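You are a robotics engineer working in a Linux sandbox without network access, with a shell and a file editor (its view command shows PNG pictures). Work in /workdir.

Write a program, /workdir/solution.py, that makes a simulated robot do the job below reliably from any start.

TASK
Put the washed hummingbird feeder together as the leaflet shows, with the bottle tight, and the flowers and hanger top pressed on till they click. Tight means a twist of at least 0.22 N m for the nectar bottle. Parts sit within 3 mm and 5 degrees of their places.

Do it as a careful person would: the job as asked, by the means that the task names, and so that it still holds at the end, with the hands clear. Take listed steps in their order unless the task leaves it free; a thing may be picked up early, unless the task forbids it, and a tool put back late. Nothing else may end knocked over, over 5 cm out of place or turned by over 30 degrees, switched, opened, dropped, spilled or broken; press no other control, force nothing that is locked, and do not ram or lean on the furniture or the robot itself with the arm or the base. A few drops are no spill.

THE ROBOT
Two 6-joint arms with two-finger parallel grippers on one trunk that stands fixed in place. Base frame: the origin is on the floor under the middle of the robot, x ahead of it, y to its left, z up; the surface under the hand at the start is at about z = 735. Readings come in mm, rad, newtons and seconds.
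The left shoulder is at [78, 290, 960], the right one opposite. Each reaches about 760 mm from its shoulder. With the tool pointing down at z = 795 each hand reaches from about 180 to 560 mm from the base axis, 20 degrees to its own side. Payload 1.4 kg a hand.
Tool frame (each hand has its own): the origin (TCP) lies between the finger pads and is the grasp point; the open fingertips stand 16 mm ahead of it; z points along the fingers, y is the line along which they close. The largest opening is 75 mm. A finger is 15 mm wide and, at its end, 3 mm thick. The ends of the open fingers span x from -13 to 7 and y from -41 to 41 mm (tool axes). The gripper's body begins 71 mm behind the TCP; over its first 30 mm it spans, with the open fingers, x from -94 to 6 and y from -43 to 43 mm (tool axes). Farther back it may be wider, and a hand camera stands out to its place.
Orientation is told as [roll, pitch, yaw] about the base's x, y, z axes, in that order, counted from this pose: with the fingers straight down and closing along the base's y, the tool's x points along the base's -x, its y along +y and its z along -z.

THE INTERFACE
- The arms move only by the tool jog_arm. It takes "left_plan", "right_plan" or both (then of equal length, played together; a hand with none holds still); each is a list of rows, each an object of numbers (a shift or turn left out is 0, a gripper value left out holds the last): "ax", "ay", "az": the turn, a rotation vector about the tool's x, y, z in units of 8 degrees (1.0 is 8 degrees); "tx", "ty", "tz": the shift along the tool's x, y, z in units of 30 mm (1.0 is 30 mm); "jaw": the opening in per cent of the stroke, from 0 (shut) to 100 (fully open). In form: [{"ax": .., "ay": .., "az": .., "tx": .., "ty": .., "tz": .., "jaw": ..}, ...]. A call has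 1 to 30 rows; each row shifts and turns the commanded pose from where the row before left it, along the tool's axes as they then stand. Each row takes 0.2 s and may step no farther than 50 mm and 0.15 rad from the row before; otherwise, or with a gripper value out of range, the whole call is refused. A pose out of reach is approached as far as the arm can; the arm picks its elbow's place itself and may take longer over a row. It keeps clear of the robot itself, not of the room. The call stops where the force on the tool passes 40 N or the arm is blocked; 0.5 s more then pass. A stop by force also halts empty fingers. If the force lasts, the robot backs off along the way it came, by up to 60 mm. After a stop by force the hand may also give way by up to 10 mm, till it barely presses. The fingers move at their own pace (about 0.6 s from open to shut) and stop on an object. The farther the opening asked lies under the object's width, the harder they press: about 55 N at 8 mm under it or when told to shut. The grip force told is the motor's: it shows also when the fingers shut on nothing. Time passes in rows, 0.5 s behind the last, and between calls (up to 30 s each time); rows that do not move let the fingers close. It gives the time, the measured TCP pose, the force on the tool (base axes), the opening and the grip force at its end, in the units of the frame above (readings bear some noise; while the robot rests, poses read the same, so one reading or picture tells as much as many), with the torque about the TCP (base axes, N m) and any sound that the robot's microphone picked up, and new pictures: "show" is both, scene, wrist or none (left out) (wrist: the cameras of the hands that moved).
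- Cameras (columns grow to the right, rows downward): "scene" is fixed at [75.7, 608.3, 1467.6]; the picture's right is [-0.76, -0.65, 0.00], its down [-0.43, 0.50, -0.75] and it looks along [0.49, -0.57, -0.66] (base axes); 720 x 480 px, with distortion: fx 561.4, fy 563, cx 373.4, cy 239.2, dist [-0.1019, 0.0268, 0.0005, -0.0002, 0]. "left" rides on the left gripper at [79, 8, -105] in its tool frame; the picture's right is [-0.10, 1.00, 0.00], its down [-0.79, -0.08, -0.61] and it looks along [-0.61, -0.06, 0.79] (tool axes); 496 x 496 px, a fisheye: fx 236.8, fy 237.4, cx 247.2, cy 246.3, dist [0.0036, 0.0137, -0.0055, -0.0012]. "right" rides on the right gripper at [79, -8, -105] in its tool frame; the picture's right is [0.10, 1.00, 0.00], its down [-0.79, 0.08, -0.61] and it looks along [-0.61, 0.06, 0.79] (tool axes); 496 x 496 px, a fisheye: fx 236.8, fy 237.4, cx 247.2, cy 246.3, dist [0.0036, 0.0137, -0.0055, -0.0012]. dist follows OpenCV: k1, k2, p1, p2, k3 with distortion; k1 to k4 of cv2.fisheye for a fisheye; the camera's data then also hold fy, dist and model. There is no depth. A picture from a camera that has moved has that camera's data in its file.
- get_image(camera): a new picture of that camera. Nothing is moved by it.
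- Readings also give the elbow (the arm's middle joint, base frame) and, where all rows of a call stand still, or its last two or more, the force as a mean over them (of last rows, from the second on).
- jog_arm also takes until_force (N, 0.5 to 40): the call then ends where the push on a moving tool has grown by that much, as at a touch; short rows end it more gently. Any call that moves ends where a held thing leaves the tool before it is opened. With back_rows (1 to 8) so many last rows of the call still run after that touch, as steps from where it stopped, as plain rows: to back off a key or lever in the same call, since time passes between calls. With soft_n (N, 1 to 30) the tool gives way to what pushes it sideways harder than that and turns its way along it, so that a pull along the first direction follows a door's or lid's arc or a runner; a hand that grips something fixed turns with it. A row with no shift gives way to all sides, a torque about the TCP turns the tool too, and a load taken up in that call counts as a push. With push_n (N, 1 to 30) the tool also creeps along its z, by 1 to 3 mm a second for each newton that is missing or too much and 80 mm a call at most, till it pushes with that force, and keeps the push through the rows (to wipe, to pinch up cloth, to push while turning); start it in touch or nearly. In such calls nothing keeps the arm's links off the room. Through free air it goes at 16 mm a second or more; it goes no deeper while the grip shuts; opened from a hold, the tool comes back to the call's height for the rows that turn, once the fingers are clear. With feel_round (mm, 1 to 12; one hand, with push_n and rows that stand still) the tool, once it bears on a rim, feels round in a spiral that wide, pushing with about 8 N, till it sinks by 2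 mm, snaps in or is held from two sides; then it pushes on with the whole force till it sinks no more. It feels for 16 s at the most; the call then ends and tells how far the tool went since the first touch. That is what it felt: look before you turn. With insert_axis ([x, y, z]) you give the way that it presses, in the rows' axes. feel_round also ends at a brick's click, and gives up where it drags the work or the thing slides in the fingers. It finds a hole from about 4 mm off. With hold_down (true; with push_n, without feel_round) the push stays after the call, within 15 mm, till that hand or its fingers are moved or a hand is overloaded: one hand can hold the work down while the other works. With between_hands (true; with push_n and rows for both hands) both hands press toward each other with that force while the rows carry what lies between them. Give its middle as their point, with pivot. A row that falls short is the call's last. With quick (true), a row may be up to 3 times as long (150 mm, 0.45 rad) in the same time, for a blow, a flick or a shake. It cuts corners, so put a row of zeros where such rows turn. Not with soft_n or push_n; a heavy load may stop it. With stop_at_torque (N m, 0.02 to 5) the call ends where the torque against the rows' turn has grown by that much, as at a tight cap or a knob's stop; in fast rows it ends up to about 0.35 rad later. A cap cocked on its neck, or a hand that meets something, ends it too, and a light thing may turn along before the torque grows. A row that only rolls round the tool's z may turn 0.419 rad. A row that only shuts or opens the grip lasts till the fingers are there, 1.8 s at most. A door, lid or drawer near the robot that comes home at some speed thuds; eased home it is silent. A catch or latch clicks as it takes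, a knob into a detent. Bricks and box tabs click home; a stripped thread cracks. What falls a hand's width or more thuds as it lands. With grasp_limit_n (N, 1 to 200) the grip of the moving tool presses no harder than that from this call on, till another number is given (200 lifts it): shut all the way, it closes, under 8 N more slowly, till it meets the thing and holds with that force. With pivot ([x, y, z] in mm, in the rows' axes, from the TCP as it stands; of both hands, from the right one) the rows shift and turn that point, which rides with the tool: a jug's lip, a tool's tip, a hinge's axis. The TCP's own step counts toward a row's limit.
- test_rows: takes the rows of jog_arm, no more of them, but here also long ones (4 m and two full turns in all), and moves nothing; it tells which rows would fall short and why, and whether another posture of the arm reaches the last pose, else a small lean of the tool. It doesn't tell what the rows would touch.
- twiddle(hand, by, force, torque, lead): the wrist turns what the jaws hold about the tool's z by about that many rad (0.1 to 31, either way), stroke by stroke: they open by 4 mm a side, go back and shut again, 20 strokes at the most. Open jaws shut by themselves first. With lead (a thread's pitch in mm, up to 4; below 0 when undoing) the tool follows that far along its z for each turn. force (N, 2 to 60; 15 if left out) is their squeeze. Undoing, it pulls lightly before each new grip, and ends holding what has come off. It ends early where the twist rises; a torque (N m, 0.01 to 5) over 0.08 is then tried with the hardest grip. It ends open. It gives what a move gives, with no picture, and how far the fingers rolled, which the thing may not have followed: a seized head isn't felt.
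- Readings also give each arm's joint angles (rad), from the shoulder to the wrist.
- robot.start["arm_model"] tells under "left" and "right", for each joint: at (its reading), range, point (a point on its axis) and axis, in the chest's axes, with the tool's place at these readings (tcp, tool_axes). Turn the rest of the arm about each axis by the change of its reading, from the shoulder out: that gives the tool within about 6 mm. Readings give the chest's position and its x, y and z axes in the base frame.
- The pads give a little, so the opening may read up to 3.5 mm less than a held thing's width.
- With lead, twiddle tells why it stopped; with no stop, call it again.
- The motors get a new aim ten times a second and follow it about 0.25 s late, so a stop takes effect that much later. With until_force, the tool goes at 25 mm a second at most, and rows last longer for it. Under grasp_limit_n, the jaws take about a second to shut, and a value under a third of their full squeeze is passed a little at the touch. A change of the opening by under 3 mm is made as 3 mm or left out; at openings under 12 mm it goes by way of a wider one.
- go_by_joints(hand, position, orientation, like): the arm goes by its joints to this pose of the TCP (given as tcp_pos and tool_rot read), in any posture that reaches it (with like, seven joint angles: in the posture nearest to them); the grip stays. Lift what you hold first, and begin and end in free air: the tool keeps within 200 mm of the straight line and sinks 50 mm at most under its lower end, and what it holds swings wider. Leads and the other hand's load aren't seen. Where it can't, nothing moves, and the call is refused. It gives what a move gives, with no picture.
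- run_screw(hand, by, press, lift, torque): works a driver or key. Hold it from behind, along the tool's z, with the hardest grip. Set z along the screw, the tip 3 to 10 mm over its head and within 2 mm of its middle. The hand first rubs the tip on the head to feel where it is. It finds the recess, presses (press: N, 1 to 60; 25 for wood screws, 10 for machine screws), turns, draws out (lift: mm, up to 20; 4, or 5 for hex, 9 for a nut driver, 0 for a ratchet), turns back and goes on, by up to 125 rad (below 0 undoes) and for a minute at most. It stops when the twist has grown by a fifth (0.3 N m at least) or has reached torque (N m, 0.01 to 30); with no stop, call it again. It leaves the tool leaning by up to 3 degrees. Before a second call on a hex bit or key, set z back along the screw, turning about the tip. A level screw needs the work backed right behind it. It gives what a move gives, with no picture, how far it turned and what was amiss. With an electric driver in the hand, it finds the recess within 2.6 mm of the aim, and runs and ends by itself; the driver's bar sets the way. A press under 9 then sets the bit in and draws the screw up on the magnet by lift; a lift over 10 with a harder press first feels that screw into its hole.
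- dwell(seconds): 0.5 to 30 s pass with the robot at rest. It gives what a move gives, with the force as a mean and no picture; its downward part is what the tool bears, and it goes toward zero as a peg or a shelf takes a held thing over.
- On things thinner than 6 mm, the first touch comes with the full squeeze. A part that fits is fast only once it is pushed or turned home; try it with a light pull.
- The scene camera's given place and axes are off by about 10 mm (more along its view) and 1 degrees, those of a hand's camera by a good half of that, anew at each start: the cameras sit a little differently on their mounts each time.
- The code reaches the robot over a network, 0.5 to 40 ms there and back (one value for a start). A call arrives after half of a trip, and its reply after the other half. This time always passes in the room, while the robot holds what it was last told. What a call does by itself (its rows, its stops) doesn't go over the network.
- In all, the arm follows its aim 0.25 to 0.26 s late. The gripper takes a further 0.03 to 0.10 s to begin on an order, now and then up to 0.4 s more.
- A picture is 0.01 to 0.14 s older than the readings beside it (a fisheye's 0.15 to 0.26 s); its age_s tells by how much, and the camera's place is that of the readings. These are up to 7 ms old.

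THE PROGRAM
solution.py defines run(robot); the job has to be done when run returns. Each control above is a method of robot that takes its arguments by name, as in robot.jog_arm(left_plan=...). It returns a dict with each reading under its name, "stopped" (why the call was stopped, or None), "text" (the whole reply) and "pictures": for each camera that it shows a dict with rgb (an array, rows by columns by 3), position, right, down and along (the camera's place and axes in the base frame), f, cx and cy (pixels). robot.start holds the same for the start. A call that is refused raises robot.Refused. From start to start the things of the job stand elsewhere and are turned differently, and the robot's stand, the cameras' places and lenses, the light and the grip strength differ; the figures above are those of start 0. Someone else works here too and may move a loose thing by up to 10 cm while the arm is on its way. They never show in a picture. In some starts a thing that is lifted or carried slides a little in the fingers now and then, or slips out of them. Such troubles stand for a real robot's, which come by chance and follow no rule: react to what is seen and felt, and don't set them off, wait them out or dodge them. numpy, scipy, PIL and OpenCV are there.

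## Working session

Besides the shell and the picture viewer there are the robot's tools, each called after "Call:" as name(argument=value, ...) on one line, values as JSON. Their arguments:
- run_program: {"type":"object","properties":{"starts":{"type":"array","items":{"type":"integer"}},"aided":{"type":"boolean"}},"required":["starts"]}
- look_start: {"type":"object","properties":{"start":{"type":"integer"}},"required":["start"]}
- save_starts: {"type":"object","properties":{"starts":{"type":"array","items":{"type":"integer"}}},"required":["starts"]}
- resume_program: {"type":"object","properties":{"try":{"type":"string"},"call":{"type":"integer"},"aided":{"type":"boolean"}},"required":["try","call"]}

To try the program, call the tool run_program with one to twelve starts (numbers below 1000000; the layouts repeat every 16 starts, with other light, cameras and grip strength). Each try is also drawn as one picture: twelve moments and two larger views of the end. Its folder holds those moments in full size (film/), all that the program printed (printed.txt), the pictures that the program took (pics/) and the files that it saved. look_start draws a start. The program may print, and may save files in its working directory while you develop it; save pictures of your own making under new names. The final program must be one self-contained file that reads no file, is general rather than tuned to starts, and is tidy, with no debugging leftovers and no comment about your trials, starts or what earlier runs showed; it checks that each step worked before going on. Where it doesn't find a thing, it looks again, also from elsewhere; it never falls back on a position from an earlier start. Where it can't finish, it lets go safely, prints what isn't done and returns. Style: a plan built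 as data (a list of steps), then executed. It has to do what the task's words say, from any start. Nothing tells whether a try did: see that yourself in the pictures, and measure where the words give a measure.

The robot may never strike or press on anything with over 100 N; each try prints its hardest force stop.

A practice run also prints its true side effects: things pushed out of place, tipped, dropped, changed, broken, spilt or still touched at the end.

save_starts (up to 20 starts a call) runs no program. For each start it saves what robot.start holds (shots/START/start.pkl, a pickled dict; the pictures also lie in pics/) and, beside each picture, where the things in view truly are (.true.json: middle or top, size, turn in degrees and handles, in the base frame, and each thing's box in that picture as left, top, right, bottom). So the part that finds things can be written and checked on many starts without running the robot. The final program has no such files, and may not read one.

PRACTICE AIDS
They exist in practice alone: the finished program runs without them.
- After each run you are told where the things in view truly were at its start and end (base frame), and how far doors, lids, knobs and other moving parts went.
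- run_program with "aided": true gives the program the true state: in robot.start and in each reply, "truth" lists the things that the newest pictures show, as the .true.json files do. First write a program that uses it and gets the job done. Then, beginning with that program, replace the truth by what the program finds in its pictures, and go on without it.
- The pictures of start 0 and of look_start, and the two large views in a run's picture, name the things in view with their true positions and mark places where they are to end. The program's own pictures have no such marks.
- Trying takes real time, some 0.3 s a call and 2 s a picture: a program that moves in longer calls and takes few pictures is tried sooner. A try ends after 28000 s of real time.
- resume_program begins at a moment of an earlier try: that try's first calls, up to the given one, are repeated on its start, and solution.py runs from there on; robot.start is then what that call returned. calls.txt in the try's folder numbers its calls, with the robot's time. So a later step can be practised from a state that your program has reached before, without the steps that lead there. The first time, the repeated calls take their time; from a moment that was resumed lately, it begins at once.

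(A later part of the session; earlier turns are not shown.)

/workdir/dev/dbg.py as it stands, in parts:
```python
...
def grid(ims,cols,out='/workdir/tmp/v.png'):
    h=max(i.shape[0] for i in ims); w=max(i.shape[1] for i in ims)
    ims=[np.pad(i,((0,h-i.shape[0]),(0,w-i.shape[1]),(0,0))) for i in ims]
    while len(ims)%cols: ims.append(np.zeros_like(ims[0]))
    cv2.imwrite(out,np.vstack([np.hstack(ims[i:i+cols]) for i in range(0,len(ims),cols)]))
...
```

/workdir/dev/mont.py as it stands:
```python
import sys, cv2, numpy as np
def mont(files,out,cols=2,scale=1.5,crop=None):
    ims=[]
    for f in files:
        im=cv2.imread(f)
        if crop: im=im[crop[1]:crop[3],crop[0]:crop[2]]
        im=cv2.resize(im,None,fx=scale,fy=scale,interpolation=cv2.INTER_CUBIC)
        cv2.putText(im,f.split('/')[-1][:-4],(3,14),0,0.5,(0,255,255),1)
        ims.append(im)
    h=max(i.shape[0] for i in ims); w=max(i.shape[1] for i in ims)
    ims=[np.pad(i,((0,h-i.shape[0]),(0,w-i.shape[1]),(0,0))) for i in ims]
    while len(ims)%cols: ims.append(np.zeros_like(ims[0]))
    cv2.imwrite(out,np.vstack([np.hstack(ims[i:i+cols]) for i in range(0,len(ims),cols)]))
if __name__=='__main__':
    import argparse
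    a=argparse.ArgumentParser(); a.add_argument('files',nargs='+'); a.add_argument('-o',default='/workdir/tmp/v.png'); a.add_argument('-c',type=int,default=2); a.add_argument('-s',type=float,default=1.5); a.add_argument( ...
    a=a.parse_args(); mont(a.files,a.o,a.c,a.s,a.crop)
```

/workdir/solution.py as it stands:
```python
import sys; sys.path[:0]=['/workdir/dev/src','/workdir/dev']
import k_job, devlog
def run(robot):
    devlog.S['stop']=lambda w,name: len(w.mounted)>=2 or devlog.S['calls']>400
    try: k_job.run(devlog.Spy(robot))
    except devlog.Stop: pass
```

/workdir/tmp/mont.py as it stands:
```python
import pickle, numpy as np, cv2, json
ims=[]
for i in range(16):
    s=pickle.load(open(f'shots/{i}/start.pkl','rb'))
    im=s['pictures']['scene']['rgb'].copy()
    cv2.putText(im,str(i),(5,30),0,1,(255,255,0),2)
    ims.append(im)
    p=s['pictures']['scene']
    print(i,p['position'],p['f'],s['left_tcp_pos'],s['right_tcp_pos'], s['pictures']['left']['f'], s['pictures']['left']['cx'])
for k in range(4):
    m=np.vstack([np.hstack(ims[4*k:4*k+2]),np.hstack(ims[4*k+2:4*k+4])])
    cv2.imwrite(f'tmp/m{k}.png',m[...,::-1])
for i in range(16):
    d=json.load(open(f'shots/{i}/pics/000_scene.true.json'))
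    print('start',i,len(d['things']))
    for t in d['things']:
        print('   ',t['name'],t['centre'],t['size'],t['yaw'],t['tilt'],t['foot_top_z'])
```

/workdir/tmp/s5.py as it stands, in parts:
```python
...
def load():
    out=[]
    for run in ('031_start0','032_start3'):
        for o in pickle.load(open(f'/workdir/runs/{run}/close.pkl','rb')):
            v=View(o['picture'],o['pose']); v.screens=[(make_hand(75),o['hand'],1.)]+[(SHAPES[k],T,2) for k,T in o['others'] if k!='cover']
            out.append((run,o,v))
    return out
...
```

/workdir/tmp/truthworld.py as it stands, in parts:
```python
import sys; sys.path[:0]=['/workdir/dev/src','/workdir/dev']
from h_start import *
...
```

```bash
cd /workdir; grep -v "guess\|sighting\|flaws\|  seen\|fine" runs/033_start0/log.txt | cut -c1-170
```

```text
[0] mount left 0.90 [-6.5  8.4 11.8 -0.   1.2 -0.2]
[1] mount right 0.88 [-1.7  3.3 -3.1 -0.6  0.4 -0.3]
[3] search 0.18 795 [ 711.5 -140.7  742.5]
[5] search 0.44 745 [603.5   1.3 719.6]
[65] ==== STEP set the dish ready t 144.40 cpu 66 wall 0
[65] leg perch [345.1 -59.6 742.5] 0.57 left 0.79 None [490.1 187.3 768.2] 5.25 5.00
[68]   found [ -0.2 -10.6  -0.3   0.4  -0.4   0.1]
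[75]     follow perch 0.49 0.67 211 [-0.2  3.1  4.6 -0.1 -0.1  0. ]
[75]   at [-0.5  3.3  4.4 -0.   0.2  0.2]
[80]     follow perch 0.64 0.65 209 [ 0.6  0.3 -0.  -0.1  1.3 -0.5]
[80]   at [ 1.5 -0.3  0.3 -0.   1.5 -0.5]
[81]   width 15.10 15.90
[83]     follow perch 0.73 0.74 162 [-1.7 -0.4 -0.1  0.4  0.3 -0.5]
[85]     follow perch 0.63 0.63 163 [-0.1 -0.1 -0.1 -0.3  0.5 -0.3]
[91] ==== STEP set the dish ready t 209.70 cpu 86 wall 51
[93] leg dish [603.5   1.3 773.2] 0.00 right 1.40 0 [459.9  -9.7 787.2] 35.00 35.00
[97]     feeder 0.63 643 [-0.9 -0.7  0.2 -0.1  0.2 -0.1]
[97]   found [-0.7 -0.7  0.2 -0.1  0.2 -0.1]
[101]     feeder 0.60 615 [ 0.3 -1.1  0.3  0.1  0.  -0.2]
[101]   at [ 0.  -1.5 -0.2  0.2 -0.1 -0.1]
[102]   width 21.00 21.80
[105]     feeder 0.55 589 [-1.4  1.6  0.8 -0.1  0.3 -0. ]
[112]     feeder 0.64 642 [ 0.7  3.1  3.  -0.   0.1  0.2]
[112] ==== STEP put the six perches on their pegs t 250.10 cpu 92 wall 82
[114] leg perch [563.1 136.4 754.8] 0.94 left 5.12 None [286.4  13.6 755.9] 29.32 30.00
[118]   found [ 1.  -1.4 -0.6 -0.7 -0.7 -0.5]
[128]     follow perch 0.44 0.43 150 [ 0.2  0.1 -0.2  0.1 -0.3  0.3]
[128]   at [ 1.5 -0.5  3.   0.1 -0.6  0.1]
[130]     follow perch 0.49 0.49 149 [-0.4 -0.2  0.3 -0.1  0.4 -0.3]
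[130]   at [-0.1 -0.2 -0.7 -0.2  0.  -0.1]
[131]   width 14.80 15.90
[133]     follow perch 0.53 0.53 88 [-0.4 -0.2  0.2  0.4  0.2 -0.1]
[135]     follow perch 0.66 0.67 88 [-0.  -0.  -0.  -0.4  0.9 -0.1]
[135]   gone flower [ 389.1 -257.2  743.2]
[141] ==== STEP put the six perches on their pegs t 311.10 cpu 114 wall 136
[143] leg perch [304.8  -6.8 742.5] 0.31 left 0.87 2 [399.8 -46.4 772.8] 0.31 0.12
[146]   found [-1.   3.8  0.2  0.1  0.4 -0.2]
[151]     follow perch 0.59 0.61 178 [ 0.  -0.5  0.3 -1.9 -0.7 -0.5]
[151]   at [-0.1 -0.4  0.1 -1.5 -0.5 -0.7]
[152]   width 15.10 15.90
[154]     follow perch 0.60 0.65 94 [ 0.7  0.2  0.3  0.1  0.9 -0.8]
[156]     feeder 0.67 560 [ 1.9 -5.8  0.2 -0.5  0.2 -0.3]
[156]     follow perch 0.62 0.64 95 [-0.3  0.6 -0.  -1.6 -0.9  1.9]
[156]   enter 0 0 [-2.4  5.4 36.3 -1.8 -1.5  2.3] [ 1.  -0.9  0.4]
[158]     feeder 0.58 484 [ 0.4  0.5 -0.2  0.2  0.3  0. ]
[158]     follow perch 0.61 0.62 95 [ 0.   0.   0.  -0.3 -0.2  0.3]
[158]   enter 1 0 [ 1.3 -1.1 21.8 -0.2 -0.5  0.3] [ 0.8  0.  -0.6]
[160]     feeder 0.58 462 [-0.3 -0.4  0.1 -0.  -0.   0. ]
[160]     follow perch 0.58 0.63 96 [ 0.   0.   0.  -0.1 -0.1  0. ]
[160]   enter 2 0 [-0.4  0.7 19.  -0.3 -0.6  0.3] [-0.4  0.1  0.1]
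[162]     feeder 0.56 458 [ 0.3  0.2 -0.1 -0.   0.   0.1]
[162]     follow perch 0.53 0.53 98 [ 0.1 -0.1  0.   0.5  0.3 -0.3]
[162]   enter 3 1 [ 0.4 -0.4 13.8  0.2 -0.3 -0. ] [-0.4  0.3  2.4]
[164]     feeder 0.55 449 [ 0.4 -0.  -0.1 -0.  -0.   0.1]
[164]     follow perch 0.47 0.47 123 [ 0.1 -0.1 -0.   0.5 -0.3 -1. ]
[164]   enter 4 1 [ 0.5 -0.1 12.8  0.8 -0.6 -1.2] [-0.2  0.6 -0.3]
[164] MISHAP the perch cannot be fitted with this grip
[164] ==== STEP put the six perches on their pegs t 352.50 cpu 117 wall 167
[167]     follow perch 0.60 0.70 125 [ 0.1 -0.3  0.   0.8  1.   0.7]
[173] leg perch [482.4 190.3 754.7] 0.92 left 2.10 1 [393.6  30.1 774.7] 24.11 24.64
[176]   found [-0.7  0.3  0.   0.2  0.2  0.2]
[186]     follow perch 0.65 0.65 216 [-0.4 -2.1  0.2 -0.1 -0.1 -0.1]
[186]   at [-0.3 -1.3  1.9 -0.  -0.1 -0.1]
[190]     follow perch 0.59 0.59 216 [ 0.   0.1  0.   0.1 -0.2 -0.1]
[190]   at [-0.1  0.1  0.9  0.1 -0.2 -0. ]
[191]   width 15.10 15.90
[193]     follow perch 0.64 0.64 177 [-0.4 -0.6 -0.4 -0.2  0.2 -0.2]
[195]     feeder 0.54 569 [-0.4  1.4 -1.2  0.5 -0.4 -0.3]
[195]     follow perch 0.70 0.70 177 [-0.  -0.  -0.1 -0.1  0.2 -0. ]
[195]   enter 0 0 [ 2.6 -3.6 38.4 -1.1  0.3  0.2] [-0.1  0.3  0.3]
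[197]     feeder 0.51 524 [ 0.5 -0.7  0.1 -0.2 -0.3 -0.3]
[197]     follow perch 0.73 0.73 177 [ 0.1 -0.   0.  -0.2 -0.3  0.1]
[197]   enter 1 0 [-0.2  1.9 21.   0.1 -0.1  0.3] [ 1.   0.6 -0.4]
[199]     feeder 0.52 517 [-0.3  0.   0.  -0.1  0.1  0.1]
[199]     follow perch 0.71 0.71 177 [ 0.1  0.1 -0.   0.  -0.1  0. ]
[199]   enter 2 0 [ 0.9  0.4 20.5  0.2 -0.4  0.2] [-1.1  1.   0.3]
[201]     feeder 0.50 515 [-0.3  0.   0.2 -0.  -0.1  0.1]
[201]     follow perch 0.71 0.71 177 [ 0.  -0.   0.  -0.1 -0.1 -0. ]
[201]   enter 3 0 [ 1.1  0.1 20.   0.2 -0.3  0. ] [ 0.4 -0.2  0.4]
[203]     feeder 0.49 518 [ 0.1 -0.1 -0.4 -0.  -0.1 -0.1]
[203]     follow perch 0.70 0.71 177 [-0.1 -0.1 -0.  -0.1  0.2 -0.2]
[203]   enter 4 0 [-0.1 -0.1 19.4  0.2  0.1 -0.2] [ 0.6 -0.2  0.2]
[205]     feeder 0.55 483 [ 0.4  0.6 -0.2  0.1  0.1  0.2]
[205]     follow perch 0.74 0.75 177 [ 0.   0.1 -0.1  0.4 -0.   0.4]
[205]   enter 5 1 [-1.1  0.3  9.1  0.6 -0.   0. ] [ 0.6 -0.6  0.4]
[207]     feeder 0.59 457 [ 0.6 -0.7  0.1 -0.  -0.   0. ]
[207]     follow perch 0.71 0.75 167 [ 0.  -0.1 -0.1  0.6 -0.3 -0.2]
[207]   lower [-0.8  0.1  1.5  1.2 -0.4 -0.2] [0.  1.3 2.1]
[208]     press [-0.4 -0.1  8.2] [392.7  30.8 773.7]
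[212]     feeder 0.54 745 [-0.7 -0.   0.3  0.5  0.6 -0.1]
[212]     follow perch 0.63 0.63 197 [ 0.  -0.8  0.5 -1.4 -0.4 -0.9]
[212]   seated ('perch', 2) [ 0.  -0.8  0.5 -1.4 -0.4 -0.9]
[212] ==== STEP put the six perches on their pegs t 424.40 cpu 125 wall 231
[214] leg perch [302.3 169.3 742.7] 0.32 left 0.77 1 [402.3 -51.2 772. ] 0.32 0.54
[217]   found [ 1.3 -0.2  0.2 -0.1  0.7  0.1]
[224]     follow perch 0.66 0.66 178 [-0.1 -0.8  0.2 -0.3 -0.7 -0.4]
[224]   at [-0.3 -0.9  0.7 -0.4 -0.7 -0.4]
[225]   width 15.10 15.90
[227]     follow perch 0.66 0.65 111 [-0.7  1.  -0.8 -1.   1.1 -1. ]
[229]     feeder 0.67 744 [ 0.4  0.6  1.3 -0.5  0.1 -0.1]
[229]     follow perch 0.68 0.68 111 [-0.   0.  -0.  -0.  -0.   0.1]
[229]   enter 0 0 [ 1.7  1.6 38.   0.1 -0.4  0.6] [ 0.2  0.8 -1. ]
[231]     feeder 0.62 633 [-0.6 -1.2  0.1  0.   0.1 -0.2]
[231]     follow perch 0.61 0.62 111 [-0.   0.  -0.   0.1  0.1  0.2]
[231]   enter 1 0 [ 1.2 -0.  19.9  0.1  0.   0. ] [-0.5 -0.1 -0.3]
[233]     feeder 0.61 630 [ 0.2  0.2 -0.2  0.   0.   0. ]
[233]     follow perch 0.62 0.62 110 [-0.   0.   0.   0.1 -0.   0.1]
[233]   enter 2 0 [ 0.5  0.4 20.1  0.2  0.   0.1] [0.1 0.3 0.6]
[235]     feeder 0.59 601 [ 0.1 -0.5  0.1  0.1  0.   0. ]
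[235]     follow perch 0.55 0.58 96 [ 0.1 -0.  -0.  -0.6 -0.3 -0.2]
[235]   enter 3 1 [-0.2 -0.2  9.4 -0.2 -0.1 -0.4] [-0.1  0.   0.3]
[237]     feeder 0.57 589 [0.6 0.6 0.4 0.1 0.1 0.3]
[237]     follow perch 0.54 0.59 73 [ 0.1 -0.3  0.1  1.3  0.3 -0.9]
[237]   lower [-0.7 -0.5  0.1  0.8  0.  -1.5] [0.1 0.9 2.1]
[238]     press [-1.4  1.3  4.4] [401.1 -52.7 772.5]
[242]     feeder 0.43 775 [ 0.   1.1  5.3  1.2 -0.3  0.2]
[242]     follow perch 0.69 0.67 135 [-1.1  1.   0.2  2.4 -0.2 -1.5]
[242]   seated ('perch', 3) [-1.1  1.   0.2  2.4 -0.2 -1.5]
[242] ==== STEP put the six perches on their pegs t 471.10 cpu 129 wall 269
```

View /workdir/runs/033_start3/film.png

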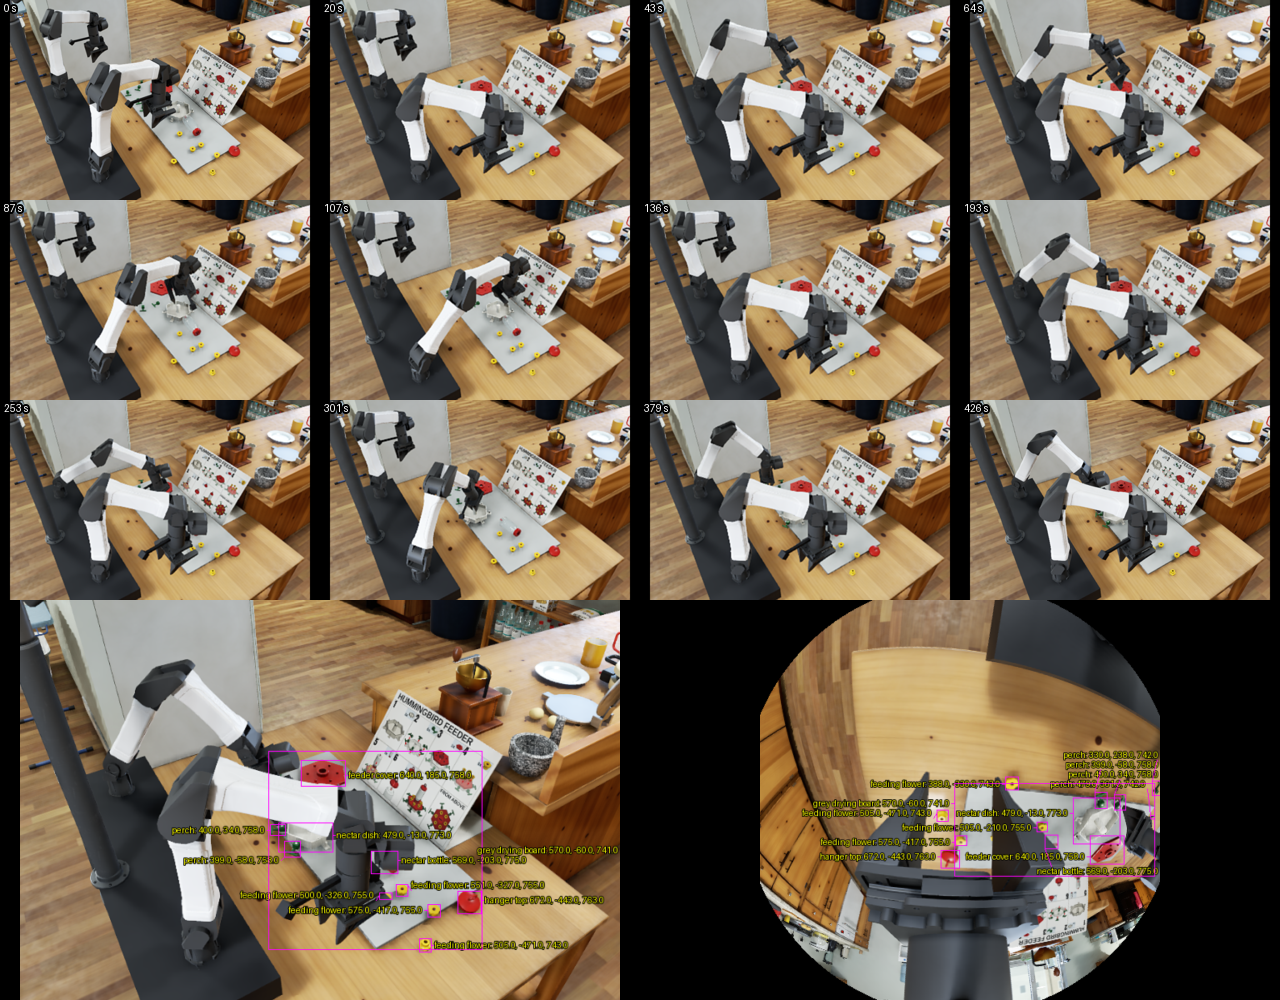

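```bash
cd /workdir && grep "STEP\|^\[[0-9]*\] leg\|found\|MISHAP\|seated\|bottle\|gone\|enter\|t=" runs/033_start3/log.txt | grep -v guess | cut -c1-150; python - <<'E'
import pickle,glob
last=None
for f in sorted(glob.glob('/workdir/runs/033_start3/p*.pkl')):
    for t in pickle.load(open(f,'rb'))['truth']:
        if t['name']=='nectar bottle' and t['centre']!=last: last=t['centre']; print(f[-8:-4],last,t['yaw'],t['tilt'],end='; ')
E
python dev/mont.py runs/033_start0/v0212*.jpg runs/033_start0/v0242*.jpg runs/033_start0/v0162*.jpg -c 3
```

```text
[66]   seen bottle [ 570.  -206.   771.8] 90.31 0.12 was -inf
[66]   seen bottle [ 576.9 -202.5  774.1] 88.30 0.17 was 0.12
[66] ==== STEP set the dish ready t 151.10 cpu 69 wall 0
[66] leg perch [444.2  65.9 754.5] 0.59 left 0.87 None [341.1 237.  756.3] 0.59 0.00
[69]   found [-2.   1.3  0.2  0.1 -0.2 -0.4]
[92] ==== STEP set the dish ready t 216.90 cpu 88 wall 53
[94] leg perch [528.3  62.  754.7] 0.49 left 0.95 None [487.2 361.9 757. ] 19.52 20.00
[97]   found [-1.5 -1.8 -0.1  0.3  0.4 -0.1]
[114] ==== STEP set the dish ready t 266.10 cpu 108 wall 99
[116] leg dish [597.2 -64.5 773.2] 0.00 right 1.05 0 [467.2 -15.6 787.7] 30.00 30.00
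[120]   found [-0.8  0.9  0.5  0.1  0.2  0. ]
[137] ==== STEP put the six perches on their pegs t 306.30 cpu 115 wall 131
[139] leg perch [453.6 136.4 754.9] 0.87 left 1.18 2 [404.6 -48.3 772.6] 5.27 5.03
[143]   found [-2.8  0.2 -0.4 -0.2 -1.2 -0.3]
[153]   enter 0 0 [ 0.8  2.2 39.5  0.2 -0.4  0.5] [0.7 0.4 0.5]
[155]   enter 1 0 [ 0.7  1.2 19.   0.8  0.1 -0.1] [0.5 0.  1.1]
[157]   enter 2 0 [ 0.9  1.  20.6  0.6 -0.1 -0.3] [ 0.  -0.5 -0.4]
[159]   enter 3 0 [ 0.9  0.9 20.3  0.5 -0.1 -0.3] [ 0.3 -0.5 -0.3]
[161]   enter 4 0 [ 0.8 -0.2 19.9  0.  -0.2 -0.4] [0.6 1.3 0.5]
[163]   enter 5 1 [-0.6 -0.4  9.   0.3  0.2 -0.5] [ 0.5 -0.2  0.5]
[170]   seated ('perch', 3) [-0.3 -0.2  0.2  0.6 -0.8 -0.7]
[170] ==== STEP put the six perches on their pegs t 365.90 cpu 120 wall 181
[172] leg perch [434.7 241.2 754.6] 0.56 left 2.18 1 [402.3  30.2 774.2] 25.21 24.70
[176]   found [ 0.1  3.9 -0.  -0.5  0.4  0.2]
[190]   enter 0 0 [ 7.7  0.5 36.9 -1.  -0.   0.9] [-0.3  0.3  0.2]
[192]   enter 1 0 [-1.  -1.1 20.  -0.4  0.3 -0.4] [-0.1  0.  -0.1]
[194]   enter 2 0 [-1.2 -0.8 20.3 -0.4  0.3 -0.7] [-0.2  0.2  0.5]
[196]   enter 3 0 [-0.1  0.1 19.7 -0.2  0.1 -0.7] [-0.6  1.7  0.2]
[198]   enter 4 1 [ 0.3  0.3  9.1  0.6  0.4 -0.3] [-0.4 -0.3 -0.1]
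[205]   seated ('perch', 2) [ 0.4  0.2  0.2 -0.2 -0.3 -0.4]
[205] ==== STEP put the six perches on their pegs t 426.30 cpu 126 wall 231
0005 [585.0, -198.0, 774.0] -97.0 89; 0130 [569.0, -203.0, 775.0] -173.0 90; 
```

View /workdir/tmp/v.png

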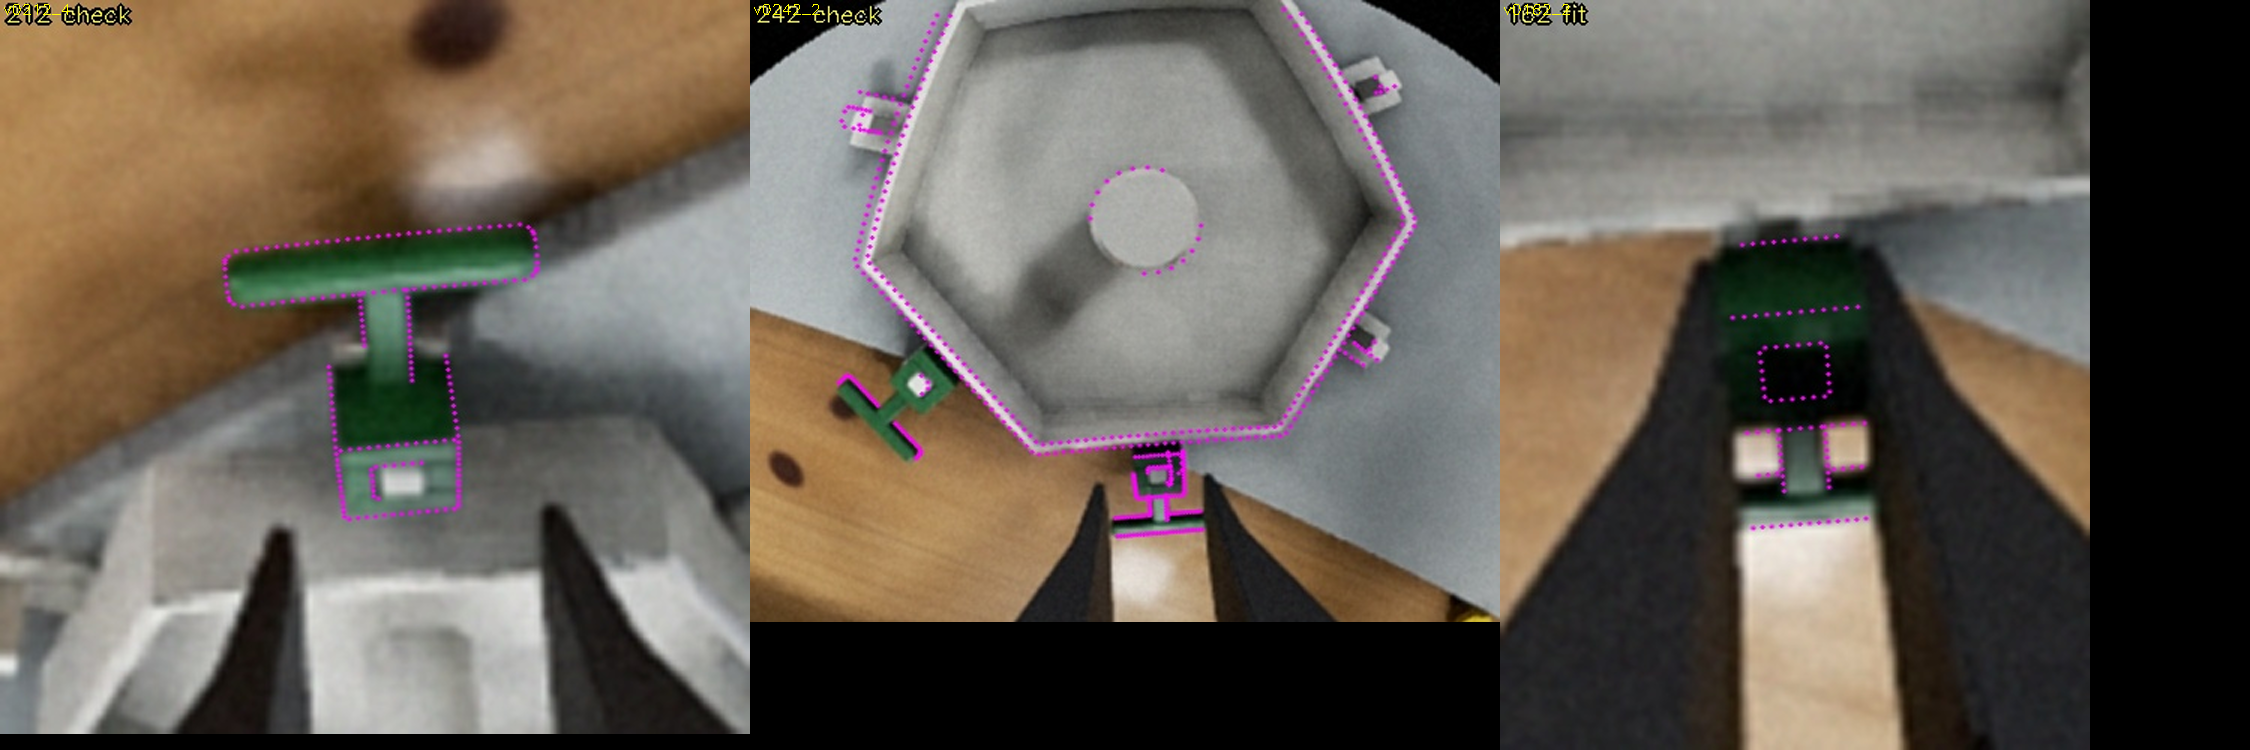

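```bash
cd /workdir && cat > dev/pv.py <<'E'
"""pv.py RUN call call ... : montage of the program's pictures"""
import sys,pickle,glob,cv2,numpy as np
sys.path.insert(0,'/workdir/dev'); import dbg
a=sys.argv[2:]; files=sorted(glob.glob(f'/workdir/runs/{sys.argv[1]}/p[0-9]*.pkl')); n=[int(f[-8:-4]) for f in files]
pick=[]
for x in a:
    lo,hi=(x.split('-')+[x])[:2]; pick+=[f for f,k in zip(files,n) if int(lo)<=k<=int(hi)]
ims=[]
for f in pick:
    im=np.ascontiguousarray(pickle.load(open(f,'rb'))['picture']['rgb'][:400,:,::-1]); cv2.putText(im,f[-8:-4],(5,20),0,.6,(0,255,255),2); ims.append(im)
dbg.grid(ims,min(3,len(ims)))
E
python dev/pv.py 033_start3 120-137; sed -n 120,137p runs/033_start3/calls.txt | tr '\n' ';'
```

```text
120 286.6 s jog_arm;121 287.8 s jog_arm;122 288.6 s jog_arm;123 289.3 s jog_arm;124 290.6 s jog_arm;125 291.4 s jog_arm;126 292.3 s jog_arm;127 293.8 s jog_arm;128 295.3 s jog_arm;129 297.3 s jog_arm;130 298.3 s jog_arm;131 299.2 s jog_arm;132 300.0 s jog_arm;133 300.7 s jog_arm;134 302.5 s jog_arm;135 303.9 s jog_arm;136 305.4 s jog_arm;137 306.3 s jog_arm;
```

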